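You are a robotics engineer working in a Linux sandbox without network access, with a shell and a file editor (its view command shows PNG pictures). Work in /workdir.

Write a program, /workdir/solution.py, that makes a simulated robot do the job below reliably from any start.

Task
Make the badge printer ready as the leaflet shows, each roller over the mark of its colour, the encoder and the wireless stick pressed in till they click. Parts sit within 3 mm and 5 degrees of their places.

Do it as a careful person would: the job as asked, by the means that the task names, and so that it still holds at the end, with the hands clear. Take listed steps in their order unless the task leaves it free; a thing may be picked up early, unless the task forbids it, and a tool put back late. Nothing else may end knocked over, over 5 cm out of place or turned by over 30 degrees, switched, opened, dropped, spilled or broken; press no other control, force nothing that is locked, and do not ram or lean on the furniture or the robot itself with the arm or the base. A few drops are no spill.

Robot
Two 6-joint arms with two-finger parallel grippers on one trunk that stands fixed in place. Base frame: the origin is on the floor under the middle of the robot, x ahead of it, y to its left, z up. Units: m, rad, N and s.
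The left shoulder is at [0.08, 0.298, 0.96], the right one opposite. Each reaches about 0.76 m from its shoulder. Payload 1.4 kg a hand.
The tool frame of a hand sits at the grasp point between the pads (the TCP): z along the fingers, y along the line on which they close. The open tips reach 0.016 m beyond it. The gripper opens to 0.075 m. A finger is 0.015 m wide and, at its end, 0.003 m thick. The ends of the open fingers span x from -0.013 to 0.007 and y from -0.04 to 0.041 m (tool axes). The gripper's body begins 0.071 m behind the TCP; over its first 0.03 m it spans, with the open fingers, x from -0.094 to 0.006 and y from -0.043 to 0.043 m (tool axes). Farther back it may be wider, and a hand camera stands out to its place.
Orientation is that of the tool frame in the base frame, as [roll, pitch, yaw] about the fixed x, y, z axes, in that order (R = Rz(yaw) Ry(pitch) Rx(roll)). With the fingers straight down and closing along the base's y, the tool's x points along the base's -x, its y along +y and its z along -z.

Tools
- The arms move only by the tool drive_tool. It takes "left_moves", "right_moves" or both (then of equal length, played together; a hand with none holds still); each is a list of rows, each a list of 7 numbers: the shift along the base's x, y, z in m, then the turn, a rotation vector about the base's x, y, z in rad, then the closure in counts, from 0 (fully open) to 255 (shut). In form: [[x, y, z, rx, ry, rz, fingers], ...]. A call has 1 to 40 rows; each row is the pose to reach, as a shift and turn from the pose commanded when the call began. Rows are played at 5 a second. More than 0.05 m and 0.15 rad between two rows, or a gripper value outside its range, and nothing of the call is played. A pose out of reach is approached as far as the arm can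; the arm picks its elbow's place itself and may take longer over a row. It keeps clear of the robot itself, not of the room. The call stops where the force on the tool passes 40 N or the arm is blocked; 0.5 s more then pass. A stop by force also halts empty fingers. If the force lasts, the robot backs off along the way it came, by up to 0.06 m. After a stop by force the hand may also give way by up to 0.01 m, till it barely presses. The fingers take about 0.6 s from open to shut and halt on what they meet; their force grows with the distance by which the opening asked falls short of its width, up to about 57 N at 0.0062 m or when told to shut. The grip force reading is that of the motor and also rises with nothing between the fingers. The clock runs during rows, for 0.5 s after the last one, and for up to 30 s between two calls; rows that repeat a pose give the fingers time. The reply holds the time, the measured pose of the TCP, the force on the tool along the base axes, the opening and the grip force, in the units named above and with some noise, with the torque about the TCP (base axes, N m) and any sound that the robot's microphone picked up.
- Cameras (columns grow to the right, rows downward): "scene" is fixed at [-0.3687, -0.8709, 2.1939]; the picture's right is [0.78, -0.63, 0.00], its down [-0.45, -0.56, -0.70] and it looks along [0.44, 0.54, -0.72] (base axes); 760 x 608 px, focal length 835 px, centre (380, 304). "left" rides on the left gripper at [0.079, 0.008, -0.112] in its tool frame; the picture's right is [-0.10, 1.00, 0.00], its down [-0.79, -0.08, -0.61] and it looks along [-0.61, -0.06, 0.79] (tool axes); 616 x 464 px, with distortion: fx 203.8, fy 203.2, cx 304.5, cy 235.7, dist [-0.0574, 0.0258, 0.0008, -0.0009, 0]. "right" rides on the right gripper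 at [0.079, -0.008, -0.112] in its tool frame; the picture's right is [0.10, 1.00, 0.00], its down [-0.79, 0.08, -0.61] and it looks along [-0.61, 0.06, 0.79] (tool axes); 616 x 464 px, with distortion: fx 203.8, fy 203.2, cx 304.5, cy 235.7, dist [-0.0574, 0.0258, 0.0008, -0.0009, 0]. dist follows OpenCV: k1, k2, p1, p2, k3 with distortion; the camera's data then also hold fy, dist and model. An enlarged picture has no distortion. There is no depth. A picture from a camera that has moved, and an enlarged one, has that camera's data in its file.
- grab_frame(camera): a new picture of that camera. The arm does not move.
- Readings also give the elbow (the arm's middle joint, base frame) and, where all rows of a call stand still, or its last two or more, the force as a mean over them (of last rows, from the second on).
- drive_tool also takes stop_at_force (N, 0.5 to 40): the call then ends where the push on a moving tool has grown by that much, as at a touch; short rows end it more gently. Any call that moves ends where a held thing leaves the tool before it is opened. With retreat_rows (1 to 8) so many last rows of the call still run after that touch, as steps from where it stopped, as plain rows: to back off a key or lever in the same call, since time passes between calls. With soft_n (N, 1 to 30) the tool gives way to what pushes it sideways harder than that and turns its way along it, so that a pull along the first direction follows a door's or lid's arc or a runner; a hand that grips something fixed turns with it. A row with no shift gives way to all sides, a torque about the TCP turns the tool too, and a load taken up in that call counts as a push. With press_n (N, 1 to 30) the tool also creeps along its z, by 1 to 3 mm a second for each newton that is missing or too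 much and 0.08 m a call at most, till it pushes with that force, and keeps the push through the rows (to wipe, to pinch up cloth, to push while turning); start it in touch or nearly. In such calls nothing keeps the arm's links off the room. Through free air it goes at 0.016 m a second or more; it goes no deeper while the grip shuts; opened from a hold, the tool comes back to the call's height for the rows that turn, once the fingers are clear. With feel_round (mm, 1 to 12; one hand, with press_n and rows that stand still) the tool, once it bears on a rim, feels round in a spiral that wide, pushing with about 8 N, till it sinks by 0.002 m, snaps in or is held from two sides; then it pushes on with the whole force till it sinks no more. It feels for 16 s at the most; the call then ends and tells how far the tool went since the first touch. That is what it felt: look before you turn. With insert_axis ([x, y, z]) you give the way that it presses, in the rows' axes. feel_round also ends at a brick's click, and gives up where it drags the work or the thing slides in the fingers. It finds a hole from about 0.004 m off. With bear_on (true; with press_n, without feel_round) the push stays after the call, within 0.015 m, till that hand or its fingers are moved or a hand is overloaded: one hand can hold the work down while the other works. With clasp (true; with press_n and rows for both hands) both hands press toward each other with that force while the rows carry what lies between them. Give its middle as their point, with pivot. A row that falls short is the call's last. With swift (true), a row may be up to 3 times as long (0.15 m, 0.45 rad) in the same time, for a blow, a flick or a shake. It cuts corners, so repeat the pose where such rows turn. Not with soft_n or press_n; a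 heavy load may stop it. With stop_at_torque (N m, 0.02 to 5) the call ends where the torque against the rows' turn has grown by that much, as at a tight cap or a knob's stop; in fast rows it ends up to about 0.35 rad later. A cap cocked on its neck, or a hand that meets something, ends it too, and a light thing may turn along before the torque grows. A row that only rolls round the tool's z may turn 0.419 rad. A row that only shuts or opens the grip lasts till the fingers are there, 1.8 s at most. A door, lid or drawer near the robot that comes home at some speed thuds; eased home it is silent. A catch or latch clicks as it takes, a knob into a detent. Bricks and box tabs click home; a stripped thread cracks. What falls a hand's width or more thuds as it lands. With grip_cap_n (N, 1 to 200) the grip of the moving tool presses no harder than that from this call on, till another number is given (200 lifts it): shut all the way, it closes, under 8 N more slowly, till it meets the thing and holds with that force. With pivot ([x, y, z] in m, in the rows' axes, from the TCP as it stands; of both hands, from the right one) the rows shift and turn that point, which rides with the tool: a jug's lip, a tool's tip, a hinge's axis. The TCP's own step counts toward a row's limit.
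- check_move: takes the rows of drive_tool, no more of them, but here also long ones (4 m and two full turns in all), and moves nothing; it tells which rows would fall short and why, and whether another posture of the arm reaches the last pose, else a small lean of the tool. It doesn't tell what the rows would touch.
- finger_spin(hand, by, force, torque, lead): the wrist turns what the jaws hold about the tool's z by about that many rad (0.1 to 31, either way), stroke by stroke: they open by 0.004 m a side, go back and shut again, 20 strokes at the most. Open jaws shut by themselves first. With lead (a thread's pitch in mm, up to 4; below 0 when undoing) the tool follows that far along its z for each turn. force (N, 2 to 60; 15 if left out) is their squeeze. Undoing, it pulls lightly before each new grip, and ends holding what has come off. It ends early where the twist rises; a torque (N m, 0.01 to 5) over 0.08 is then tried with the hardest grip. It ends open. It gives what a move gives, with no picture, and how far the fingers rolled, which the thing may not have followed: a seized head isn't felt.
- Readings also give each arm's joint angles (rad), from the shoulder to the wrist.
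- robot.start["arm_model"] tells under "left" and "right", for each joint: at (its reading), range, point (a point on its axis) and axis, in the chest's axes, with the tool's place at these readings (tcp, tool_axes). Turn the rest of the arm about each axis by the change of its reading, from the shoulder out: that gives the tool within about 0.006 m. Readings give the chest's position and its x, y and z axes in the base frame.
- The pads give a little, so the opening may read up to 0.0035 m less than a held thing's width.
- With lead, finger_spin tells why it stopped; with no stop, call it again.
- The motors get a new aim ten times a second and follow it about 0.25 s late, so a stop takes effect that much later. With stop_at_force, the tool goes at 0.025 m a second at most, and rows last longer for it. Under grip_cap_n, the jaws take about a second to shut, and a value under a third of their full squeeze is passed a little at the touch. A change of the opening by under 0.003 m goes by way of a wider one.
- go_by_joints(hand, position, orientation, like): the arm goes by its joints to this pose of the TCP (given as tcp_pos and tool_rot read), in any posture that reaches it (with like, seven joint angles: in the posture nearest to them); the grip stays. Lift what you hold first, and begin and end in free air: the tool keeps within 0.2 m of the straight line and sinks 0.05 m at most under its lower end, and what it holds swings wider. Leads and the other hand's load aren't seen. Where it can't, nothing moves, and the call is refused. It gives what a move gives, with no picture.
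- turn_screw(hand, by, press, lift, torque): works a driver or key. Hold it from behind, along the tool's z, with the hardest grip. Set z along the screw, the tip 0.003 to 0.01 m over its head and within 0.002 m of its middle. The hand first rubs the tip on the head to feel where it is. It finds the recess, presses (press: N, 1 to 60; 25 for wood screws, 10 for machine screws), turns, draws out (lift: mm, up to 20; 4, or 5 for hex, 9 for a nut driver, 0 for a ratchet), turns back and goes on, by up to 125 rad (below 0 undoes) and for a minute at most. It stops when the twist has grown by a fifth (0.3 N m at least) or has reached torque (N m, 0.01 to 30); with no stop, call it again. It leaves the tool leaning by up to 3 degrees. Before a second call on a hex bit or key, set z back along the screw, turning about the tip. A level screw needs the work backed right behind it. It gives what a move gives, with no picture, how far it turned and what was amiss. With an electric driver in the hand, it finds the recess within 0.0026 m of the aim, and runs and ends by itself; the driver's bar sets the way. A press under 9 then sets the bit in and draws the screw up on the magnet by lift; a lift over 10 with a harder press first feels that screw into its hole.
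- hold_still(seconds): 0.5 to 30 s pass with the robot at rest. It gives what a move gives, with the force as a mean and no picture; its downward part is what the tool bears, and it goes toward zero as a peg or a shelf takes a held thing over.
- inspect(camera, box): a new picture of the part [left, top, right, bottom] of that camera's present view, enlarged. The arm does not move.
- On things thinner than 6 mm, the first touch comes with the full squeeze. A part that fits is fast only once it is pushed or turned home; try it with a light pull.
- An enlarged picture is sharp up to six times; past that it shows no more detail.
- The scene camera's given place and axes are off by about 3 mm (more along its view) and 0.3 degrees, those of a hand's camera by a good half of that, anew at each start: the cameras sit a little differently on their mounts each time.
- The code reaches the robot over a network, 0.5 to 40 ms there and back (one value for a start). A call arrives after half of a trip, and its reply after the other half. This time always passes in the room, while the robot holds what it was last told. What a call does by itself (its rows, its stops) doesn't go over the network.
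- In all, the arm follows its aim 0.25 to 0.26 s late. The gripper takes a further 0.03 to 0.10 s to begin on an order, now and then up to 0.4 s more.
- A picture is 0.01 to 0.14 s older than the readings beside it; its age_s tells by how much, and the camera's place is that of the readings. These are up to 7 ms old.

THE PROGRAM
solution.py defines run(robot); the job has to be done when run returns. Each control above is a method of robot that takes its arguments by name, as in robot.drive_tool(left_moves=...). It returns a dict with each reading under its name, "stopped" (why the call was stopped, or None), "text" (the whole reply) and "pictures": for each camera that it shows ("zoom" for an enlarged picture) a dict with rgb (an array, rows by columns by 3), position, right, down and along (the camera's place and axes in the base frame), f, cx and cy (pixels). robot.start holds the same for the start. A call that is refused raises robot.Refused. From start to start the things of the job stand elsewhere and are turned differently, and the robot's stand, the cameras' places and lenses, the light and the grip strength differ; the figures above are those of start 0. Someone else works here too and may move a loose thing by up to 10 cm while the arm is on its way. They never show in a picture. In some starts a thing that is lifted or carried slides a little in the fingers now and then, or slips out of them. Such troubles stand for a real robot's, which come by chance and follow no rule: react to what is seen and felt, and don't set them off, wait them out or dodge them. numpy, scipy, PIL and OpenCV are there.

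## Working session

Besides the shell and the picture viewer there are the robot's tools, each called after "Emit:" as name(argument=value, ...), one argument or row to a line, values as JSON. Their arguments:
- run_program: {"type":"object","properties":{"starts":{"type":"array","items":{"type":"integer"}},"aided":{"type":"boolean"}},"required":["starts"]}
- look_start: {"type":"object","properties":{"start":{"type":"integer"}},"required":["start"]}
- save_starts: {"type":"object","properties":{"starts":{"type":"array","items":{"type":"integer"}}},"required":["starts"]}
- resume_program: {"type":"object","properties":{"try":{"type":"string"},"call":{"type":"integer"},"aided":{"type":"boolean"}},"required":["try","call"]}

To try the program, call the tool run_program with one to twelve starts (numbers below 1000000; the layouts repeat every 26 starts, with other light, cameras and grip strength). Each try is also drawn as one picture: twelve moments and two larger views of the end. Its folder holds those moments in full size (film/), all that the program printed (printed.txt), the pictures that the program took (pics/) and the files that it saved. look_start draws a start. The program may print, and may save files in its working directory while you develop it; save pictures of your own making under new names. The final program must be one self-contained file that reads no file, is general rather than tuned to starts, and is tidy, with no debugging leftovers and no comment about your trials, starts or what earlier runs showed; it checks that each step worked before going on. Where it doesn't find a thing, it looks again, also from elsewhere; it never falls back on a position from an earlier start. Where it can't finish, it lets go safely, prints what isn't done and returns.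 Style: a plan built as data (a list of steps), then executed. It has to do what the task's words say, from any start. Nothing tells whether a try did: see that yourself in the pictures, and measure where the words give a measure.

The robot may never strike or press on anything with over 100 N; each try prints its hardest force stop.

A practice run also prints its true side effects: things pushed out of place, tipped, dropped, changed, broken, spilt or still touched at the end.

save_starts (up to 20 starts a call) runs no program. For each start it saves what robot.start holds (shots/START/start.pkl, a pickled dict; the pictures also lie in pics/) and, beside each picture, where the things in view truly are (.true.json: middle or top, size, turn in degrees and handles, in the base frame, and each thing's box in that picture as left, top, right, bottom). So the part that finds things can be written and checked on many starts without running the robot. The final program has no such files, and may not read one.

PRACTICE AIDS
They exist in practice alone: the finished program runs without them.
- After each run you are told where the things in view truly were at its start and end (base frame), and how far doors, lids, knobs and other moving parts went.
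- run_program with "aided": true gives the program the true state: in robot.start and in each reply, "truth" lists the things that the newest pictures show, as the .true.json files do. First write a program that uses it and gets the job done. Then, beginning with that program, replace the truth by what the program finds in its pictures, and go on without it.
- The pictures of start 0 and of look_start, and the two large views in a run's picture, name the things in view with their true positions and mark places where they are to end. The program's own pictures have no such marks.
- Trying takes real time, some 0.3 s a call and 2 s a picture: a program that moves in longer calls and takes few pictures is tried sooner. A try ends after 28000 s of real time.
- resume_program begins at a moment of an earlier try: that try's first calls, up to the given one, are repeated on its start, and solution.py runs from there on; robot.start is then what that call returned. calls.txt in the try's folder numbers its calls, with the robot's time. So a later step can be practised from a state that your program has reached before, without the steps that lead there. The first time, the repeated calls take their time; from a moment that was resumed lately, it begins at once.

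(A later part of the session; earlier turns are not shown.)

```bash
cd /workdir/dev; cat src/a_geom.py src/d_things.py
```

```text
"""Makes the badge printer ready: fits its eleven parts in the order of the leaflet.

The things are found by fitting their shapes to the edges in the hand cameras' pictures, and the same pictures
keep correcting the arms' errors. Each part is taken to its seat with a planned grasp, by way of the table where
one grasp will not do, lined up by sight and checked when it is in. PLAN, at the end, lists the steps.
"""

from contextlib import suppress
from copy import copy
from functools import lru_cache
from heapq import heappop, heappush
from itertools import islice, product, takewhile

import cv2
import numpy as np
from numpy.linalg import inv, norm

MM = 1e-3
DEG = np.pi / 180
UP = np.array([0.0, 0.0, 1.0])
TABLE = 0.74


# ---------------------------------------------------------------- rigid motions

def turn(vector):
    """Rotation matrix of a rotation vector."""
    return cv2.Rodrigues(np.asarray(vector, float))[0]


def unturn(rotation):
    """Rotation vector of a rotation matrix."""
    m = rotation[:3, :3]
    axis = 0.5 * np.array([m[2, 1] - m[1, 2], m[0, 2] - m[2, 0], m[1, 0] - m[0, 1]])
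    sine, cosine = norm(axis), 0.5 * (np.trace(m) - 1)
    if cosine < -0.99:
        return cv2.Rodrigues(np.ascontiguousarray(m))[0].ravel()
    return axis * (np.arctan2(sine, cosine) / sine if sine > 1e-12 else 1.0)


def frame(place=(0, 0, 0), rotation=None):
    pose = np.eye(4)
    pose[:3, 3] = place
    if rotation is not None:
        pose[:3, :3] = rotation
    return pose


def flat(x, y, z, yaw=0.0):
    """Pose of something that stands level."""
    return frame((x, y, z), turn((0, 0, yaw)))


def nudge(step):
    """Pose of a six-vector: a shift, then a rotation vector."""
    return frame(step[:3], turn(step[3:]))


def offset(a, b):
    """The six-vector that leads from pose a to pose b, in the axes of a."""
    d = inv(a) @ b
    return np.r_[d[:3, 3], unturn(d)]


def adjoint(pose):
    """Carries six-vectors from the axes of a pose to those of its parent."""
    r, (x, y, z) = pose[:3, :3], pose[:3, 3]
    a = np.zeros((6, 6))
    a[:3, :3] = a[3:, 3:] = r
    a[:3, 3:] = np.array([[0, -z, y], [z, 0, -x], [-y, x, 0]]) @ r
    return a


def carry(pose, points):
    return np.asarray(points) @ pose[:3, :3].T + pose[:3, 3]


def carry_each(poses, points):
    return points @ poses[..., :3, :3].swapaxes(-1, -2) + poses[..., None, :3, 3]


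def shifted(pose, shift):
    return frame(pose[:3, 3] + shift, pose[:3, :3])


def heading(pose):
    return np.arctan2(pose[1, 0], pose[0, 0])


def unit(v):
    return v / np.maximum(norm(v, axis=-1, keepdims=True), 1e-12)


def spread(mm, degrees):
    """Covariance of a six-vector from standard deviations."""
    return np.diag(np.r_[np.ones(3) * mm * MM, np.ones(3) * degrees * DEG] ** 2)


# ---------------------------------------------------------------- shapes

# Colours relative to the table top; None where the colour is not known.
PAINTS = {
    "table": (1.0, 1.0, 1.0), "deck": (0.34, 0.34, 0.37), "black": (0.2, 0.2, 0.21),
    "grey": (0.62, 0.64, 0.7), "slate": (0.38, 0.42, 0.48), "beige": (1.2, 1.18, 1.13),
    "white": (1.3, 1.3, 1.3), "teal": (0.24, 0.8, 0.85), "red": (1.08, 0.3, 0.27),
    "blue": (0.3, 0.68, 1.28), "yellow": (1.35, 1.12, 0.3), "gold": (1.0, 0.78, 0.25),
    "orange": (1.3, 0.65, 0.15), "wood": (0.98, 0.72, 0.48), "purple": (0.8, 0.27, 0.65),
    "cyan": (0.2, 0.85, 1.15), "pink": (1.0, 0.2, 0.55), "olive": (0.62, 0.7, 0.56),
    "steel": None,
}
PAINT_NAMES = list(PAINTS)
PAINT_RGB = np.array([c or (np.nan,) * 3 for c in PAINTS.values()])


class Solid:
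    """A convex outline (mm) drawn out along one of the axes; it may taper to a second outline."""

    def __init__(self, outline, axis, span, paint, fillet=0.0, smooth=False, taper=None):
        count = len(outline)
        across = [k for k in range(3) if k != axis]
        low, high = np.zeros((2, count, 3))
        low[:, across], high[:, across] = outline, outline if taper is None else taper
        low[:, axis], high[:, axis] = min(span), max(span)
        low, high = low * MM, high * MM
        walls = unit(np.cross(np.roll(low, -1, 0) - low, high - low))
        walls *= np.sign(np.sum(walls * (low - low.mean(0)), 1))[:, None]
        cap = np.tile(np.eye(3)[axis], (count, 1))
        self.corners = np.r_[low, high]
        self.normals = np.r_[walls, -cap[:1], cap[:1]]
        self.levels = np.sum(self.normals * np.r_[low, low[:1], high[:1]], 1)
        self.paint, self.fillet = PAINT_NAMES.index(paint), fillet * MM
        none = np.zeros((count, 1))
        self.edges = np.r_[np.c_[low, high, walls, np.roll(walls, 1, 0), none + smooth],
                           np.c_[low, np.roll(low, -1, 0), walls, -cap, none],
                           np.c_[high, np.roll(high, -1, 0), walls, cap, none]]

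    def moved(self, pose):
        solid, r, e = copy(self), pose[:3, :3].T, self.edges
        solid.corners, solid.normals = carry(pose, self.corners), self.normals @ r
        solid.levels = self.levels + solid.normals @ pose[:3, 3]
        solid.edges = np.c_[carry(pose, e[:, :3]), carry(pose, e[:, 3:6]), e[:, 6:9] @ r, e[:, 9:12] @ r, e[:, 12:]]
        return solid


def span(extent):
    return (-extent, extent) if np.isscalar(extent) else extent


def box(x, y, z, paint, **more):
    """A box; each extent is a half width or a pair of bounds."""
    (x0, x1), (y0, y1) = span(x), span(y)
    return Solid([(x0, y0), (x1, y0), (x1, y1), (x0, y1)], 2, span(z), paint, **more)


def rod(axis, centre, radius, extent, paint, sides=20):
    angles = (np.arange(sides) + 0.5) * 2 * np.pi / sides
    outline = np.c_[np.cos(angles), np.sin(angles)] * radius * 1.006 + centre
    return Solid(outline, axis, span(extent), paint, smooth=True)


def both(extent):
    return [extent, (-extent[1], -extent[0])]


def lip(inner, width, z, bevel, side, centre=0.0):
    """Outline of a wall that is bevelled on its inner side."""
    points = [(inner, z[0]), (inner + width, z[0]), (inner + width, z[1]),
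              (inner + bevel[0], z[1]), (inner, z[1] - bevel[1])]
    return [(centre + side * u, v) for u, v in points]


def rim(x, y, half_x, half_y, width, z, bevel, paint):
    """Four bevelled walls round an opening."""
    along_x = (x - half_x - width, x + half_x + width)
    along_y = (y - half_y - width, y + half_y + width)
    return ([Solid(lip(half_x, width, z, bevel, s, x), 1, along_y, paint) for s in (1, -1)]
            + [Solid(lip(half_y, width, z, bevel, s, y), 0, along_x, paint) for s in (1, -1)])


class Shape:
    """A rigid union of convex solids."""

    def __init__(self, solids):
        self.solids = solids
        self.normals = np.concatenate([s.normals for s in solids]).astype(np.float32)
        self.levels = np.concatenate([s.levels for s in solids]).astype(np.float32)
        sizes = [len(s.levels) for s in solids]
        self.first = np.cumsum([0] + sizes[:-1])
        self.owner = np.repeat(np.arange(len(solids)), sizes)
        self.paints = np.array([s.paint for s in solids])
        self.corners = np.concatenate([s.corners for s in solids])
        self.low, self.high = self.corners.min(0), self.corners.max(0)
        self.middle = (self.low + self.high) / 2
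        self.radius = norm(self.high - self.low) / 2
        pieces = []
        for solid in solids:
            for edge in solid.edges:
                a, b = edge[:3], edge[3:6]
                length = norm(b - a)
                if length < 0.4 * MM + 2 * solid.fillet:
                    continue
                trim = solid.fillet / length
                cuts = np.linspace(trim, 1 - trim, int(length / 0.02) + 2)[:, None]
                ends = a + cuts * (b - a)
                pieces += [np.r_[p, q, edge[6:], solid.fillet] for p, q in zip(ends, ends[1:])]
        self.edges = np.array(pieces)

    def cast(self, eye, rays):
        """Distance, face normal and paint where unit rays from the eye first meet the shape."""
        distance = np.full(len(rays), np.inf)
        normal, paint = np.zeros((len(rays), 3)), np.zeros(len(rays), int)
        towards = self.middle - eye
        near = np.flatnonzero(towards @ towards - (rays @ towards) ** 2 < self.radius ** 2)
        if len(near):
            slope = self.normals @ rays[near].T.astype(np.float32)
            slope[np.abs(slope) < 1e-9] = 1e-9
            reach = (self.levels - self.normals @ eye).astype(np.float32)[:, None] / slope
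            entries = np.where(slope < 0, reach, -np.inf)
            enter = np.maximum.reduceat(entries, self.first)
            leave = np.minimum.reduceat(np.where(slope > 0, reach, np.inf), self.first)
            enter[(enter > leave) | (enter < 0)] = np.inf
            solid, nearest = enter.argmin(0), enter.min(0)
            face = np.where(self.owner[:, None] == solid, entries, -np.inf).argmax(0)
            distance[near], normal[near], paint[near] = nearest, self.normals[face], self.paints[solid]
        return distance, normal, paint

    def gap(self, points):
        """Lower bound of the distance of points from the shape; negative inside."""
        heights = self.normals @ points.T.astype(np.float32) - self.levels[:, None]
        return np.maximum.reduceat(heights, self.first).min(0)

    def skin(self, point, reach):
        """Points on the surface round a point."""
        found = []
        for solid in self.solids:
            low, high = solid.corners.min(0), solid.corners.max(0)
            marks = [np.linspace(a, b, int((b - a) / 0.002) + 2) for a, b in zip(low, high)]
            points = np.stack(np.meshgrid(*marks), -1).reshape(-1, 3)
            found.append(points[norm(points - point, axis=1) < reach])
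        points = np.concatenate(found)
        return points[np.abs(self.gap(points)) < 0.1 * MM].astype(np.float32)


def cast(scene, eye, rays):
    """Like Shape.cast for a list of (shape, pose); a ray that meets nothing shows the table."""
    distance = np.full(len(rays), np.inf)
    normal, paint = np.tile(UP, (len(rays), 1)), np.zeros(len(rays), int)
    for shape, pose in scene:
        r = pose[:3, :3]
        d, n, p = shape.cast((eye - pose[:3, 3]) @ r, rays @ r)
        nearer = d < distance
        distance[nearer], normal[nearer], paint[nearer] = d[nearer], n[nearer] @ r.T, p[nearer]
    return distance, normal, paint


def room(points, radii, wanted, obstacles):
    """For each set of balls, the least share of its wanted room that a ball has (at most 1)."""
    share = np.minimum((points[..., 2] - TABLE - radii) / wanted, 1.0)
    radii, wanted = np.broadcast_to(radii, share.shape), np.broadcast_to(wanted, share.shape)
    low, high = points.reshape(-1, 3).min(0), points.reshape(-1, 3).max(0)
    for shape, pose in obstacles:
        middle = carry(pose, shape.middle)
        if norm(middle - np.clip(middle, low, high)) < shape.radius + 0.08:
            local = carry(inv(pose), points)
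            near = np.all(np.abs(local - shape.middle) < (shape.high - shape.low) / 2 + (radii + wanted)[..., None], -1)
            if near.any():
                share[near] = np.minimum(share[near], (shape.gap(local[near]) - radii[near]) / wanted[near])
    return share.min(-1)


# ---------------------------------------------------------------- the things of the job
# All measures in mm. The printer's x points away from its front, its y to the catcher's end.
# A part has the printer's axes when it is in place; its origin is the middle of its bottom.

DECK = 62
HOPPER_Y, CATCHER_Y, ROLLER_Y, SOCKET_X = -131, 130, 26, -48
LEVEL, UPSIDE_DOWN = np.eye(4), spin(0, np.pi)
ON_END, ON_SIDE = ([spin(axis, angle) for angle in (np.pi / 2, -np.pi / 2)] for axis in (0, 1))


def tray(half_x, half_y, height, wall, floor, paint):
    return ([box(half_x, half_y, (0, floor), paint)]
            + [box(x, half_y, (0, height), paint) for x in both((half_x - wall, half_x))]
            + [box(half_x, y, (0, height), paint) for y in both((half_y - wall, half_y))])


def bearings(half_y, notch_y, foot, floor, top, paint):
    """Two walls, each with two bevelled notches for the rollers' axles."""
    a, b, bevel = notch_y - 3.5, notch_y + 3.5, top - 4.1
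    middle = [(-a, foot), (a, foot), (a, bevel), (a - 2.9, top), (2.9 - a, top), (-a, bevel)]
    end = np.array([(b, foot), (half_y, foot), (half_y, top), (b + 2.9, top), (b, bevel)])
    return [solid for x in both((30.5, 37.1)) for solid in
            [Solid(outline, 0, x, paint) for outline in (middle, end, end * (-1, 1))]
            + [box(x, y, (foot, floor), paint) for y in both((a, b))]]


def printer_solids():
    solids = [box(66, 188, (5.6, 56.7), "beige", fillet=6), box(62, 184, (56.7, DECK), "deck", fillet=1.5)]
    solids += [box(26, y, (DECK, DECK + 0.2), paint) for y, paint in zip(both((20, 32)), ("red", "blue"))]
    solids += rim(0, 0, 43.7, 73.6, 2.7, (DECK, DECK + 6.1), (1.5, 3), "black")
    solids += rim(0, 0, 15.3, 9.3, 2.1, (DECK, DECK + 7), (1.2, 2), "grey")
    solids += rim(0, HOPPER_Y, 30.5, 47, 3.2, (DECK, DECK + 9), (2, 4), "grey")
    solids += rim(0, CATCHER_Y, 30.5, 48.5, 3.1, (DECK, DECK + 7), (2, 4), "teal")
    solids += rim(SOCKET_X, CATCHER_Y, 2.6, 6.4, 3, (DECK, DECK + 9), (1, 1), "steel")
    solids += bearings(46, ROLLER_Y, DECK, DECK + 10, DECK + 23, "grey")
    lips = (DECK, DECK + 38)
    for side, y in zip((1, -1), both((56, 68.7))):
        solids += [box(29.4, y, (DECK, DECK + 27), "grey"), Solid(lip(65.4, 3.3, lips, (2.2, 5), side), 0, span(32.7), "grey")]
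        solids += [Solid(lip(29.4, 3.3, lips, (2.2, 5), s), 1, y, "grey") for s in (1, -1)]
    solids += [box((-66.2, -66), (-60, 140), (16.8, 46.3), "black"), box((-66.35, -66), (-24, 29), (22.5, 41), "olive")]
    return solids + [box((-66.2, -66), (-93.9 - 9 * k, -90.1 - 9 * k), (19.7, 43.7), "black") for k in range(8)]


def roller_solids(radius, paint):
    return [rod(0, (0, 0), radius, 28, paint), rod(0, (0, 0), 3, 38, "steel", 8)]


def cassette_solids():
    ribbon = [((-9.5, 9.5), "cyan")] + [(y, "yellow") for y in both((9.5, 28.5))] + [(y, "pink") for y in both((28.5, 36))]
    return (tray(29, 65, 28, 2.5, 1.5, "black") + [box(25.2, y, (1.5, 2), paint) for y, paint in ribbon]
            + [rod(0, (y, 15), 12, 26.5, "purple") for y in (48, -48)])


def hopper_solids():
    return ([box(30, 46.4, (0, 3), "slate")] + [box(30, y, (0, 52), "slate") for y in both((44.4, 46.4))]
            + [box(x, y, (0, 52), "slate") for x in both((28, 30)) for y in both((15.3, 46.4))])


def holds(axis, width, xs, ys, zs, cost=0.0, slews=(), banks=()):
    """Places where the pads may meet a part, closing along one of its axes; the first cost least.

    At need the pads may be off its faces by some degrees, about the upright (slew) or the level (bank)."""
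    skews = list(product(*([0] + [side * angle for angle in angles for side in (1, -1)] for angles in (slews, banks))))[1:]
    return [(np.array([x, y, z]) * MM, axis, width * MM, cost + 0.15 * ((xs.index(x) + 1) // 2 + (ys.index(y) + 1) // 2 + zs.index(z)), skews)
            for x in xs for y in ys for z in zs]


def face(half_x, half_y, z, *paints, y=0):
    """A level rectangle by which a thing can be spotted, and the thing's stance."""
    return np.array([0, y, z]) * MM, np.array([half_x, half_y]) * MM, paints, np.eye(4)


def flank(shape, paints, stance):
    """The face that the pieces of some paints turn upward in some stance."""
    corners = carry(stance, np.concatenate([s.corners for s in shape.solids if PAINT_NAMES[s.paint] in paints]))
    low, high = corners.min(0), corners.max(0)
    return np.r_[(low + high)[:2] / 2, high[2]], (high - low)[:2] / 2, paints, stance


class Thing:
    """Something in the room, the parts that it holds and, once it has been seen, its pose and that sighting's merit."""

    def __init__(self, name, solids, faces, load=(), bulk=None):
        self.name, self.shape, self.faces = name, Shape(solids), faces
        self.block = Shape([box(*zip(self.shape.low / MM, self.shape.high / MM), "table")])
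        self.outline, self.bulk = self.block.edges[:, :3], bulk or self.block
        about = self.bulk.edges[:, :3] - self.bulk.middle
        self.core = self.bulk.middle + np.r_[about * (1, 1, 0.4), about * 0.4]
        self.load = {part: frame(np.array(place) * MM) for part, place in load}
        self.pose, self.merit, self.fell_at = None, 0.0, None

    def loaded(self):
        """The shape and the faces of the thing together with what it holds."""
        places = {part: place if part.pose is None else inv(self.pose) @ part.pose for part, place in self.load.items()}
        solids = [solid.moved(place) for part, place in places.items() for solid in part.shape.solids]
        faces = [(carry(place, centre), *rest) for part, place in places.items() for centre, *rest in part.faces]
        return Shape(self.shape.solids + solids) if solids else self.shape, self.faces + faces

    def correct(self, step):
        if self.pose is not None:
            self.pose = self.pose @ nudge(step)


class Part(Thing):
    """A thing to be fitted to another, and its weight (N).

    It meets its guides at some height over its seat, which catch it from some distance,
    it may be let go at some heights and leaning outward by some degrees, it may take some force to click,
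    it may be stood on end or tumble, and a ring may tell its top from its sides."""

    def __init__(self, name, solids, top, weight, base, place, guide, catch, grips,
                 drops=(0, 3), leans=(0,), click=0, stances=(LEVEL,), tumbles=False, ringed=False):
        super().__init__(name, solids, [top])
        self.weight, self.base, self.place = weight, base, frame(np.array(place) * MM)
        self.guide, self.catch, self.drops = guide * MM, catch * MM, np.array(drops) * MM
        self.leans, self.stances = spin(1, -np.radians(leans)), list(stances)
        self.holds, self.click, self.tumbles = grips, click, tumbles
        self.misses = self.shoves = self.skids = self.refusals = 0
        self.handled, self.bad_holds = False, []
        self.ring_signs = np.zeros(4) if ringed else None

    def seat(self):
        return self.base.pose @ self.place

    def bottom(self, pose):
        return carry(pose, self.shape.corners)[:, 2].min()

    def stance(self):
        """The part's pose in level axes that have their origin under its middle."""
        rotation = max((LEVEL, *ON_END, *ON_SIDE, UPSIDE_DOWN), key=lambda side: side[2, :3] @ self.pose[2, :3])
        stance = rotation @ frame(-self.shape.middle)
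        return shifted(stance, -UP * self.bottom(stance))

    def fall(self):
        """From now on the part may lie on other things or, unless it is flat or round, on its side."""
        if self.fell_at is None and self.tumbles:
            sides = [ON_END[0], ON_SIDE[0]]
            self.faces = self.faces + [flank(self.shape, self.faces[0][2], stance) for stance in sides]
            sides += [] if self.ring_signs is None else [ON_END[1], UPSIDE_DOWN]
            self.stances += [side for side in sides if not any(side is stance for stance in self.stances)]
        self.fell_at = self.pose[:3, 3]


def make_parts(printer):
    knob, wall = dict(slews=(10, 20, 30, 40), banks=(10,)), dict(cost=0.5, slews=(10, 20, 30), banks=(10, 20, 30))
    hopper = Part("hopper", hopper_solids(), face(30, 46.4, 52, "slate"), 0.8, printer, (0, HOPPER_Y, DECK), 9, 2.2,
                  holds(0, 60, (0,), (31, -31), (38,), cost=0.3)
                  + holds(1, 2, (0, 15, -15), (45.4, -45.4), (40,), cost=0.5)
                  + holds(1, 31.1, (27, -27), (30.85, -30.85), (40,), cost=1.5, slews=(10, 20)), tumbles=True)
    return [
        Part("feed roller", roller_solids(11, "red"), face(28, 11, 0, "red"),
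             0.3, printer, (0, ROLLER_Y, DECK + 13), 13, 2.4,
             holds(1, 22, (0, 8, -8), (0,), (2, 3.5)) + holds(0, 56, (0,), (0, 4, -4), (10, 11.5), cost=1.5)),
        Part("cleaning roller", roller_solids(8, "blue"), face(28, 8, 0, "blue"),
             0.2, printer, (0, -ROLLER_Y, DECK + 13), 13, 2.4,
             holds(1, 16, (0, 8, -8), (0,), (1.5, 3)) + holds(0, 56, (0,), (0, 4, -4), (9.5, 11), cost=1.5)),
        Part("encoder", [box(15, 9, (0, 20), "yellow")], face(15, 9, 20, "yellow"), 0.1, printer, (0, 0, DECK), 7, 1.3,
             holds(1, 18, (0,), (0,), (17, 19), **knob) + holds(0, 30, (0,), (0,), (17, 19), **knob)
             + holds(1, 18, (0,), (0,), (10, 4), cost=1.5) + holds(0, 30, (0,), (0,), (10, 4), cost=1.5)
             + holds(2, 20, (2, -2), (0,), (10,), cost=1.5),
             click=10, tumbles=True, ringed=True),
        Part("ribbon cassette", cassette_solids(), face(29, 65, 28, "purple", "yellow", "cyan"),
             0.8, printer, (0, 0, DECK + 27), 11, 2.2,
             holds(0, 58, (0,), (0, 20, -20, 38, -38), (17,))
             + holds(1, 29, (0, 12, -12), (50.5, -50.5), (17,), cost=1.0)),
        Part("hood", [box(43, 73, (0, 62), "teal"), box(7, 28, (59, 80), "black", fillet=3)], face(43, 73, 62, "teal"),
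             1.6, printer, (0, 0, DECK), 38, 2.2,
             holds(1, 56, (0,), (0,), (72,)) + holds(0, 14, (0,), (0, 12, -12, 20, -20), (72,), **knob)),
        hopper,
        Part("card stack", [box(27, 43, (0, 20), "white")], face(27, 43, 20, "white"), 1.2, hopper, (0, 0, 3), 49, 1.1,
             holds(0, 54, (0,), (0, 8, -8, 18, -18, 30, -30), (15.5, 18), slews=(9, 18), banks=(10,))
             + holds(2, 20, (12, -12), (0, 20, -20), (10,), cost=1.0) + holds(2, 20, (20, -20), (0, 5, -5), (10,), cost=1.0),
             drops=(24, 30, 36, 42), leans=(0, 5), stances=[LEVEL, *ON_END, *ON_SIDE], tumbles=True),
        Part("card weight", [box(26, 41, (0, 8), "gold"), box(5, 14, (6, 20), "gold", fillet=1.5)], face(26, 41, 8, "gold"),
             2.9, hopper, (0, 0, 23), 29, 1.8,
             holds(1, 28, (0,), (0,), (17.5,), **knob) + holds(0, 10, (0,), (0,), (17.5,), **knob), drops=(0, 6, 12)),
        Part("hopper lid", [box(27.5, 43.9, (0, 6), "teal"), box(30, 46.4, (6, 8.5), "teal"),
                            box(5, 18, (6.5, 23), "black", fillet=2)], face(30, 46.4, 8.5, "teal"),
             0.5, hopper, (0, 0, 46), 6, 1.1, holds(1, 36, (0,), (0,), (18,), **knob) + holds(0, 10, (0,), (0,), (18,), **knob)),
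        Part("catcher", tray(30, 48, 28, 2.6, 2.5, "beige"), face(30, 48, 28, "beige"),
             0.4, printer, (0, CATCHER_Y, DECK), 7, 2.2,
             holds(0, 60, (0,), (0, 18, -18, 34, -34), (19,))
             + holds(1, 2.6, (0, 15, -15), (46.7, -46.7), (19, 25), **wall)
             + holds(0, 2.6, (28.7, -28.7), (0, 18, -18, 32, -32), (19, 25), **wall)),
        Part("wireless stick", [box(4.5, 9, (9, 38), "orange", fillet=2), box(2.25, 6, (0, 9), "steel")],
             face(4.5, 9, 38, "orange"), 0.1, printer, (SOCKET_X, CATCHER_Y, DECK), 9, 1.3,
             holds(1, 18, (0,), (0,), (28, 33)) + holds(0, 9, (0,), (0,), (28, 33))
             + holds(1, 18, (5, -5), (0,), (28, 33), cost=1.5) + holds(2, 38, (2, -2), (0,), (19,), cost=2.0),
             click=17, stances=ON_END, tumbles=True),
    ]


def make_holders(parts):
    return [
        Thing("roller rest", [box(42, 46, (0, 4), "wood")] + bearings(44, 24, 4, 14, 24, "wood"), [face(42, 46, 4, "wood")],
              [(parts["feed roller"], (0, -24, 17)), (parts["cleaning roller"], (0, 24, 17))]),
        Thing("stick stand", [box(16.5, 14.3, (0, 10), "wood")] + rim(0, 0, 2.6, 6.4, 5.1, (10, 18.5), (2, 2), "wood"),
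              [face(16.5, 14.3, 10, "wood")], [(parts["wireless stick"], (0, 0, 10))]),
    ]


def make_printer():
    return Thing("printer", printer_solids(), [face(26, 6, DECK, "red", y=ROLLER_Y), face(26, 6, DECK, "blue", y=-ROLLER_Y)],
                 bulk=Shape([box(66, 188, (0, DECK), "beige")]))


def make_leaflet():
    return Thing("leaflet", [Solid([(-96, 0), (-92, 0), (60, 263), (56, 265)], 1, span(210), "white")], [])
```

```bash
cd /workdir/dev; cat src/g_find.py; cat devlog.py
```

```text
# ---------------------------------------------------------------- finding things

CELL = 1.5 * MM
# Circles just inside, on and just outside the encoder's ring, for some places that its middle may have.
RINGS = np.array([[(x, y, 20) + radius * spin(2, np.arange(24) * np.pi / 12)[:, :3, 0] for radius in (3.4, 5.4, 7.4)]
                  for x, y in product(np.linspace(-3, 3, 13), repeat=2)]) * MM


def rectangles(view, height, half, paints, covered, near=None, count=3):
    """The likeliest poses of a level rectangle of some paints at some height, outside some shapes and perhaps near a place."""
    colours = cv2.GaussianBlur(view.soft, (0, 0), 0.9)
    tints = tint(colours) - view.grey
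    like = np.max([likeness(tints, PAINT_NAMES.index(paint), 0.55) for paint in paints], 0).astype(np.float32)
    for shape, pose in covered:
        pixels, depth = view.project(carry(pose, shape.corners))
        if np.sum(depth > 0.03) > 2:
            cv2.fillConvexPoly(like, cv2.convexHull(pixels[depth > 0.03].astype(np.int32)), 0)
    like[[0, -1]] = like[:, [0, -1]] = 0
    layers = np.dstack([np.log(colours + 6), like])
    eye, along = view.pose[:3, 3], view.rays(view.size[None] / 2)[0]
    middle, cells = (eye + along * (eye[2] - height) / max(-along[2], 0.6), 440) if near is None else (near, 190)
    lens = np.array([[view.f, 0, view.centre[0]], [0, view.f, view.centre[1]], [0, 0, 1]])
    grid = np.array([[CELL, 0, -CELL * cells / 2], [0, CELL, -CELL * cells / 2], [0, 0, 0], [0, 0, 1]])
    sides = np.round(np.array(half) / CELL).astype(int)
    slack, found = 3 + 2 * (sides.max() > 22), []
    for yaw in np.linspace(0, np.pi / 2, 9 + sides.max() // 5, endpoint=False):
        plane = flat(*middle[:2], height, yaw) @ grid
        top = cv2.warpPerspective(layers, lens @ (inv(view.pose) @ plane)[:3], (cells, cells),
                                  flags=cv2.INTER_LINEAR | cv2.WARP_INVERSE_MAP, borderMode=cv2.BORDER_REPLICATE)
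        across, down = (cv2.transform(cv2.Sobel(top, -1, *order) ** 2, np.array([[1.0, 1, 1, 0]])) for order in ((1, 0), (0, 1)))
        upright = cv2.dilate(across / (across + 8 * down + 0.12), np.ones((1, slack)))
        level = cv2.dilate(down / (down + 8 * across + 0.12), np.ones((slack, 1)))
        for quarter, (a, b) in enumerate((sides, sides[::-1])):
            walls, floors = cv2.blur(upright, (1, 2 * b - 1)) + 0.1, cv2.blur(level, (2 * a - 1, 1)) + 0.1
            score = np.roll(walls, a, 1) * np.roll(walls, -a, 1) * np.roll(floors, b, 0) * np.roll(floors, -b, 0)
            score = np.sqrt(score) * cv2.blur(top[..., 3], (2 * a - 1, 2 * b - 1)) ** 2
            for _ in range(count):
                _, best, _, (u, v) = cv2.minMaxLoc(score)
                cv2.circle(score, (u, v), int(min(a, b)), 0, -1)
                found.append((best, flat(*(plane @ (u, v, 1))[:3], yaw + quarter * np.pi / 2)))
    chosen = []
    for score, pose in sorted(found, key=lambda option: -option[0]):
        steps = [offset(other, pose) for _, other in chosen]
        if score > 0.08 and all(norm(step[:2]) > min(half) or abs(np.sin(step[5])) > 0.5 for step in steps):
            chosen.append((score, pose))
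            if len(chosen) == count:
                break
    return chosen


def guesses(view, shape, faces, floor, covered, near):
    """Poses at which a shape may rest at some height in a view, each with its promise from 0 to 1."""
    lopsided = any(norm(centre[:2]) > MM for centre, *_ in faces)
    for centre, half, paints, stance in faces:
        bottom = carry(stance, shape.corners)[:, 2].min()
        for score, pose in rectangles(view, floor - bottom + centre[2], half, paints, covered, near):
            for flip in (np.eye(4), HALF_TURN)[:1 + lopsided]:
                yield min(score / 0.55, 1) ** 0.4, pose @ flip @ frame(-centre) @ stance


def ring_sign(view, pose, others):
    """How much a view speaks for or against the ring being on top of the encoder at a pose; nil where that is hidden."""
    points = carry(pose, RINGS)
    rays = points[len(points) // 2, 1] - view.pose[:3, 3]
    bare = cast(others, view.pose[:3, 3], unit(rays))[0] > norm(rays, axis=1)
    if unit(rays).mean(0) @ pose[:3, 2] > -0.3 or np.mean(bare & view.holds(view.project(rays + view.pose[:3, 3])[0], 3)) < 0.75:
        return 0
    inner, ring, outer = view.sample(view.project(points)[0]).sum(-1).swapaxes(0, 1)
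    return 3 if np.median(1 - ring / (np.minimum(inner, outer) + 1), 1).max() > 0.08 else -1


def limits(across, along, height, tilt, yaw):
    return np.array([across * MM, along * MM, height * MM, tilt * DEG, tilt * DEG, yaw * DEG])


def level_doubt(mm, degrees, pose=np.eye(4)):
    """The doubt about something that stands on the table, in the axes of its pose."""
    axes = adjoint(frame(rotation=pose[:3, :3]))
    return axes.T @ np.diag(limits(mm, mm, 0.3, 0.1, degrees) ** 2) @ axes


def clash(thing, pose, other):
    """Whether a thing at some pose would be where another is."""
    relative = inv(other.pose) @ pose
    return any(first.bulk.gap(carry(step, second.core)).min() < -0.004
               for first, second, step in ((other, thing, relative), (thing, other, inv(relative))))


DOUBTFUL, FAIR, SURE = 0.33, 0.45, 0.55
SURPRISE, VAGUE = spread(3.5, 0.6), 12 * MM
# What a part may rest on near where it fell: the height, the doubt that this adds, and the odds.
FLOORS = [(TABLE, 0, 1.0), (TABLE + 0.01, spread(8, 12), 0.8), (TABLE + (DECK + 5) * MM, spread(8, 12), 0.8)]
# The things that are easiest to tell come first, and are then kept out of the search for the others.
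SEARCH_ORDER = ["roller rest", "ribbon cassette", "hood", "stick stand", "card weight", "encoder", "feed roller",
                "cleaning roller", "wireless stick", "hopper lid", "hopper", "card stack", "catcher"]
# Rounds of looking: for the left and the right hand x, y, z, then the angles of hand_rotation in degrees.
# The first two cover the table, the third shows what lies behind the printer.
LOOKOUTS = [
    [(0.49, 0.42, 1.05, 0, 35), (0.49, -0.14, 1.05, 0, 35)],
    [(0.36, 0.42, 1.02, 0, 14), (0.36, -0.14, 1.02, 0, 14)],
    [(0.6, 0.32, 0.99, 0, 28, 90), (0.59, -0.18, 0.99, 0, 30, -90)],
    [(0.52, 0.22, 1.0, -10, 26), (0.48, -0.36, 1.0, -10, 26)],
    [(0.47, 0.56, 1.0, 15, 26), (0.47, -0.02, 1.0, 15, 26)],
    [(0.36, 0.26, 0.98, 0, 14), (0.34, -0.34, 0.98, 0, 14)],
    [(0.33, 0.56, 0.98, 15, 14), (0.33, 0.0, 0.98, 15, 14)],
]
WHOLE, HALVES = [108, 10, 508, 310], ([50, 30, 350, 255], [266, 30, 566, 255])


class Bench:
    """The arms, the things on the table, and all that has to do with seeing them."""

    def __init__(self, robot):
        self.belief = Belief()
        self.arms = [Arm(robot, name, self.belief) for name in SIDES]
        self.printer, self.leaflet = make_printer(), make_leaflet()
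        self.parts = {part.name: part for part in make_parts(self.printer)}
        self.holders = make_holders(self.parts)
        self.stock = [self.printer, self.leaflet, *self.holders, *self.parts.values()]
        self.fitted, self.ground = self.printer.load, np.zeros((0, 2))

    def things(self, but=None):
        return [thing for thing in self.stock if thing.pose is not None and thing is not but]

    def scene(self, *but):
        return [(thing.shape, thing.pose) for thing in self.things() if thing not in but]

    def scene_for(self, part):
        """The other things as they will stand when it is a part's turn."""
        poses = {thing: thing.pose for thing in self.things()}
        for earlier in takewhile(lambda other: other is not part, self.parts.values()):
            poses[earlier] = poses[earlier.base] @ earlier.place
        return [(thing.shape, pose) for thing, pose in poses.items() if thing is not part]

    def blocks(self, but=None):
        return [(thing.shape if thing is self.leaflet else thing.block, thing.pose) for thing in self.things(but)]

    def holder_of(self, part):
        return next((holder for holder in self.holders if part in holder.load), None)

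    def loose(self):
        """The things that stand on the table by themselves, in the order of the search."""
        return sorted((thing for thing in self.stock[2:] if thing not in self.fitted and not self.holder_of(thing)),
                      key=lambda thing: SEARCH_ORDER.index(thing.name))

    def put(self, thing, pose, doubt, carrier=None):
        thing.pose = pose
        self.belief.renew(thing, doubt)
        if carrier:
            self.belief.tie(thing, carrier)

    def forget(self, thing):
        for each in (thing, *thing.load):
            each.pose, each.merit = None, 0.0

    def observe(self, arm, view, thing, widely=True):
        """Takes in what a picture from an arm's present pose tells about a thing; gives the merit of that."""
        view.pose = arm.tool @ arm.mount
        shape, others = thing.loaded()[0], self.scene(thing, *thing.load) + arm.body()
        doubt = self.belief.doubt(arm, thing.pose, thing)
        vague = np.diag(doubt)[:3].max() > VAGUE ** 2
        fit = (align_widely if vague else align)([view], shape, thing.pose, doubt, others)
        if vague and fit.merit < FAIR:
            return 0.0
        if widely and 0 < fit.quality < 0.55:
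            to_thing = adjoint(inv(thing.pose) @ arm.tool)
            wider = align([view], shape, thing.pose, doubt + to_thing @ SURPRISE @ to_thing.T, others)
            if wider.quality > max(fit.quality + 0.1, 0.35) and wider.count > 6:
                self.belief.fade(arm, 1.0, np.pad(SURPRISE, (0, 6)))
                fit = wider
        if fit.quality < 0.3 or fit.count < 6:
            return 0.0
        self.belief.learn(arm, thing, fit)
        return fit.merit

    def in_sight(self, arm, thing):
        """Whether the other things and the hand leave half of a thing open to an arm's camera."""
        eye = (arm.tool @ arm.mount)[:3, 3]
        rays = carry(thing.pose, thing.core) - eye
        return np.mean(cast(self.scene(thing, *thing.load) + arm.body(), eye, unit(rays))[0] > norm(rays, axis=1)) > 0.5

    def sightings(self, arm, view, thing):
        """The places in a view where a thing may be, each as merit, guess, its doubt, fit, and the things in the way."""
        view.pose = arm.tool @ arm.mount
        shape, faces = thing.loaded()
        sure = [(other.shape, other.pose) for other in self.things(thing)
                if (self.holder_of(other) or other).merit >= SURE and other not in thing.load]
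        areas = [(*FLOORS[0], sure, None)] + [(*floor, [], thing.fell_at) for floor in FLOORS if thing.fell_at is not None]
        for floor, looseness, odds, covered, near in areas:
            for promise, guess in guesses(view, shape, faces, floor, covered + arm.body()[:1], near):
                ray, rough = unit(carry(inv(guess), view.pose[:3, 3])), np.zeros((6, 6))
                rough[:3, :3] = (np.eye(3) - np.outer(ray, ray)) / (4 * MM) ** 2
                rough[3:, 3:] = np.outer(guess[2, :3], guess[2, :3]) / (4 * DEG) ** 2
                unseen = level_doubt(40, 30, guess) + looseness
                fit = align([view], shape, guess, inv(inv(self.belief.doubt(arm, guess) + unseen) + rough), sure + arm.body())
                rivals = [other for other in [self.printer] + (self.loose() if floor == TABLE else [])
                          if other is not thing and other.pose is not None and clash(thing, fit.pose, other)]
                yield odds * promise * fit.merit, guess, unseen, fit, rivals

    def search(self, views, thing, least):
        """Takes the best sighting of a thing, if that is better than the last and than any other at its place."""
        options = [(*sighting, arm, view) for arm, view in views for sighting in self.sightings(arm, view, thing)]
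        for merit, guess, unseen, fit, rivals, arm, view in sorted(options, key=lambda option: -option[0]):
            if merit > max([least, thing.merit] + [other.merit + (other is self.printer) for other in rivals]):
                for other in rivals:
                    self.forget(other)
                self.put(thing, guess, unseen)
                self.belief.learn(arm, thing, fit)
                for part, place in thing.load.items():
                    self.put(part, thing.pose @ place, level_doubt(1, 1), thing)
                thing.merit = max([merit] + [self.observe(*other, thing) for other in views if other[1] is not view])
                return

    def search_leaflet(self, views):
        """Tries the leaflet at places behind the printer."""
        for arm, view in views:
            view.pose = arm.tool @ arm.mount
        others = self.scene(self.leaflet) + [piece for arm in self.arms for piece in arm.body()]
        fit = max((align([view for _, view in views], self.leaflet.shape, self.printer.pose @ flat(x, y, 0, yaw * DEG),
                         level_doubt(20, 4) + spread(1, 0.3), others)
                   for x, y, yaw in product((0.19, 0.24, 0.29), (-0.1, -0.05, 0, 0.05, 0.1), (-7, 7))),
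                  key=lambda fit: fit.quality * fit.count)
        merit = fit.quality * fit.count / (fit.count + 15)
        if merit > self.leaflet.merit:
            self.put(self.leaflet, fit.pose, level_doubt(1, 0.1), self.printer)
            self.leaflet.merit = merit

    def study(self, views):
        """Looks in pictures from the arms' present poses for what is known, and then for all that is not sure."""
        for thing in [self.printer] + self.loose():
            if thing.pose is not None:
                thing.merit = max(thing.merit, *[self.observe(arm, view, thing) for arm, view in views])
        if self.printer.merit < SURE:
            self.search(views, self.printer, FAIR)
        if self.printer.pose is None:
            return
        self.printer.merit = 1.0
        if self.leaflet.merit < FAIR:
            self.search_leaflet(views)
        for least in (SURE, DOUBTFUL):
            for thing in self.loose():
                if thing.merit < SURE:
                    self.search(views, thing, least)

    def look_round(self, lookouts):
        goals = {arm: frame(row[:3], hand_rotation(*np.radians(row[3:]))) for arm, row in zip(self.arms, lookouts)}
        for arm in sorted(self.arms, key=lambda arm: arm.side * (arm.tool[1, 3] - goals[arm][1, 3])):
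            if arm.grey is None:
                arm.go_to(goals[arm])
                arm.grey = arm.picture(WHOLE).grey
                arm.find_fingers()
                arm.set_fingers(0)
            else:
                arm.opening = 0
                arm.travel(goals[arm], self.blocks())
        self.study([(arm, arm.picture(half)) for arm in self.arms for half in HALVES])

    def survey(self):
        """Looks from one place after another until all that is needed has been found."""
        for thing in self.loose():
            thing.merit = min(thing.merit, FAIR)
        for count, lookouts in enumerate(LOOKOUTS + LOOKOUTS[:2]):
            self.look_round(lookouts)
            needed = [self.printer] + [thing for thing in self.loose() if thing.load or thing not in self.holders]
            if count and all(thing.merit >= FAIR for thing in needed):
                break
        missing = [thing.name for thing in needed if thing.pose is None]
        if missing:
            raise Stuck("not found: " + ", ".join(missing))
        self.ground = np.concatenate([self.ground] + [carry(thing.pose, thing.block.corners)[:, :2] for thing in self.things()])

# ======== development only
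import pickle, time, traceback, sys
np.set_printoptions(precision=2,suppress=True,linewidth=200)
_out=open('log.txt','w'); say=print
def log(*a): say(*a,file=_out,flush=True)
def print(*a): log('SAY',*a); say('t%d'%LOG['time'],str(a[0])[:110])
SC=np.r_[[1/MM]*3,[1/DEG]*3]
LOG=dict(n=0,fits=[],moves=[],calls=0,time=0,rounds=[])
def f6(v): return '['+' '.join('%.1f'%x for x in v)+']'
def wrap(cls,name,after):
    old=getattr(cls,name)
    def new(self,*a,**k):
        r=old(self,*a,**k); after(self,r,*a,**k); return r
    setattr(cls,name,new)
wrap(Job,'__init__',lambda s,r,robot: LOG.update(job=s))
def _pic(self,r,box): LOG['n']+=1; r.n=LOG['n']
wrap(Arm,'picture',_pic)
_align=align
def align(views,shape,prior,cov,others=(),**k):
    fit=_align(views,shape,prior,cov,others,**k)
    who=sys._getframe(1); who=(who.f_back if who.f_code.co_name.startswith('<') else who).f_code.co_name
    if who in ('sightings','search_leaflet','max','align_widely'): return fit
    job=LOG['job']; names={id(t.shape):t.name for t in job.stock}; names[id(HAND_BODY)]='body'
    for g in range(77): names[id(fingers(g))]=g
    nm=names.get(id(shape)) or next((h.name for h in job.holders if shape.solids[0] is h.shape.solids[0]),'?'); n=getattr(views[0],'n',0)
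    if fit.count: log('    pic%d %s q%.2f n%d d%s sd%s'%(n,nm,fit.quality,fit.count,f6(offset(prior,fit.pose)*SC),f6(np.sqrt(np.diag(cov))*SC)))
    LOG['fits'].append(dict(n=n,name=nm,who=who,cam=views[0].pose,grey=views[0].grey,prior=prior,cov=cov,others=[(names.get(id(s)),T) for s,T in others],pose=fit.pose,q=fit.quality))
    return fit
_aw=align_widely
def align_widely(views,shape,prior,cov,others):
    fit=_aw(views,shape,prior,cov,others)
    if fit.count: log('    pic%d WIDE q%.2f n%d d%s sd%s'%(getattr(views[0],'n',0),fit.quality,fit.count,f6(offset(prior,fit.pose)*SC),f6(np.sqrt(np.diag(cov))*SC)))
    return fit
def _study(self,r,views):
    log('ROUND',[v.n for a,v in views],' '.join('%s%.2f'%(t.name.split()[-1][:4],t.merit) for t in self.stock if t.merit and t not in self.fitted))
    LOG['rounds'].append(dict(views=[dict(n=v.n,arm=a.name,cam=a.tool@a.mount,tool=a.tool,grey=a.grey,motors=a.motors,mount=a.mount) for a,v in views],poses={t.name:t.pose for t in self.things()}))
wrap(Bench,'study',_study)
wrap(Bench,'survey',lambda s,r: log('FOUND',', '.join('%s %s'%(t.name,f6([*t.pose[:2,3]/MM,heading(t.pose)/DEG])) for t in s.things())))
_follow=Arm.follow
def follow(self,route,pace,push=None,urge=0.0):
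    free=pace!=.004
    q0=self.joints.copy(); sag=self.sag.copy(); st=self.sticking.copy(); r=_follow(self,route,pace,push,urge)
    T=self.frames(route[-1])[-1]; way=np.sign(route[-1]-route[-2])
    LOG['moves'].append(dict(arm=self.name,q0=q0,want=route[-1],got=self.joints.copy(),motors=self.motors.copy(),way=way,sag=sag,st=st,free=free,pace=pace,held=self.held and self.held.name,n=LOG['n']))
    log('  %s p%d%s dq%s miss%s mm%s gap%.1f t%.0f c%d'%(self.name[0],pace/MM,'' if push is None else ' push%d'%-push[2],f6((route[-1]-q0)/DEG),f6((self.joints-route[-1])/DEG),f6((self.tool[:3,3]-T[:3,3])/MM),self.gap/MM,LOG['time'],LOG['calls']),
          'REL'+f6(offset(self.held.seat(),self.held.pose)*SC) if self.held and norm(self.held.pose[:2,3]-self.held.seat()[:2,3])<.03 else '')
    return r
Arm.follow=follow
def _call(self,reply,control,**k):
    LOG['calls']+=1; LOG['time']=reply.get('time',LOG['time'])
    x=[l for l in reply.get('text','').split('\n') if not l.startswith(('left','right','time','chest','stops so far'))]
    if control!='inspect' and (x or reply.get('stopped')): log('   !!',x)
wrap(Arm,'call',_call)
wrap(Arm,'set_fingers',lambda s,r,o: log('  fingers %.1f -> %.1f'%(o/MM,s.gap/MM)))
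_plan=plan_move
def plan_move(part,*a):
    t0=time.time(); m=_plan(part,*a)
    if m is None: log('PLAN',part.name,'none'); return m
    d=lambda T: 'tilt%d%s q%s'%(np.arccos(-T[2,2])/DEG+.5,'du'[int(T[2,0]>0)],np.round(m.arm.joints_for(T)/DEG).astype(int))
    sk=' skew%d/%d'%((np.arctan2(m.met[1,1],m.met[0,1])/DEG+45.5)%90-45,round(np.arcsin(m.met[2,1])/DEG)) if m.met_width!=m.held_width else ''
    log('PLAN',part.name,m.arm.name,'cost%.1f w%d gap %d%s'%(m.cost,m.met_width/MM+.5,m.gap/MM,sk),d(m.source.pose@m.met),'->',d(m.target.pose@m.held),'to',f6(m.target.pose[:3,3]*1000),'STAND'*int(m.target.pose[2,2]<.5),'c%d'%LOG['calls'],'%.1fs'%(time.time()-t0))
    return m
_rel=plan_release
def plan_release(arm,*a):
    s=_rel(arm,*a); log('RELEASE',s and 'cost%.1f gap%d drop%s at%s'%(s.costs[0],s.gaps[0]/MM,s.drop,f6([*s.pose[:2,3]/MM,heading(s.pose)/DEG])),'wanted',f6([*a[2][:2,3]/MM,heading(a[2])/DEG]))
    if a[3] and (s is None or s.drop is None): say('t%d'%LOG['time'],'regrasp',arm.held.name)
    return s
def _seated(self,r,arm,part):
    T=part.seat()@half_turns(part.seat(),part.pose); d=offset(T,part.pose)*SC; log('DONE',part.name,r,f6(d),'t%d'%LOG['time'])
wrap(Job,'is_seated',_seated)
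_run=run
def run(robot):
    try: _run(robot)
    except Exception: say(traceback.format_exc()[-600:])
    finally: pickle.dump({k:v for k,v in LOG.items() if k!='job'},open('log.pkl','wb'))
_shv=plan_shove
def plan_shove(part,*a):
    t0=time.time(); r=_shv(part,*a)
    if r is None: log('SHOVE none'); return r
    sh,arm,tool=r; T=part.pose@tool; E=part.pose@sh.poses[-1]
    log('SHOVE',part.name,arm.name,'side' if sh.depth else 'top','from',f6([*part.pose[:2,3]/MM,heading(part.pose)/DEG]),'to',f6([*E[:2,3]/MM,heading(E)/DEG]),'at',f6(sh.point/MM),'tilt%d'%(np.arccos(-T[2,2])/DEG),np.round(arm.joints_for(T)/DEG),'c%d'%LOG['calls'],'%.0fs'%(time.time()-t0))
    return r
wrap(Job,'shove',lambda s,r,part,*a: log('SHOVED',f6([*part.pose[:2,3]/MM,heading(part.pose)/DEG])))
# ---- snapshots for resuming
ARM_KEYS='aim motors lens grey mount sticking sag gap opening grip angles adrift errors'.split()
THING_KEYS='pose merit fell_at handled misses shoves skids refusals ring_signs'.split()
def snapshot(job):
    return dict(calls=LOG['calls'],cov=job.belief.covariance.copy(),slots={m.name:s for m,s in job.belief.slots.items()},ground=job.ground,
        arms={a.name:{k:copy(getattr(a,k)) for k in ARM_KEYS} for a in job.arms},
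        things={t.name:dict({k:copy(getattr(t,k)) for k in THING_KEYS if hasattr(t,k)},load={p.name:v for p,v in t.load.items()}) for t in job.stock})
def restore(job,s):
    by={m.name:m for m in job.stock+job.arms}
    job.belief.covariance,job.belief.slots,job.ground=s['cov'],{by[n]:v for n,v in s['slots'].items()},s['ground']
    for n,d in s['things'].items():
        t=by[n]; t.load.clear(); t.load.update({by[p]:v for p,v in d.pop('load').items()})
        if d.get('fell_at') is not None and hasattr(t,'fall'): t.pose=np.eye(4); t.fall()
        vars(t).update(d)
    for n,d in s['arms'].items(): vars(by[n]).update(d); by[n].correct(0)
_expose=Job.expose
def expose(self,part):
    if not any(a.held for a in self.arms): LOG.setdefault('snaps',{})[LOG['calls']]=dict(snapshot(self),part=part.name)
    return _expose(self,part)
Job.expose=expose
RESUME=None
def resume(robot):
    folder,call,first,last=RESUME
    class Dummy: start=pickle.load(open('/workdir/shots/0/start.pkl','rb'))
    job=Job(Dummy)
    for a in job.arms: a.robot=robot
    restore(job,pickle.load(open('/workdir/runs/%s/log.pkl'%folder,'rb'))['snaps'][call]); LOG['calls']=call
    try:
        for _,action,*arguments in PLAN[first:last]: action(job,*arguments)
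    except (Trouble,Stuck) as t: print('Stopped',t)
    job.withdraw()
def run(robot):
    try: (resume if RESUME else _run)(robot)
    except Exception: say(traceback.format_exc()[-600:])
    finally: pickle.dump({k:v for k,v in LOG.items() if k!='job'},open('log.pkl','wb'))
```

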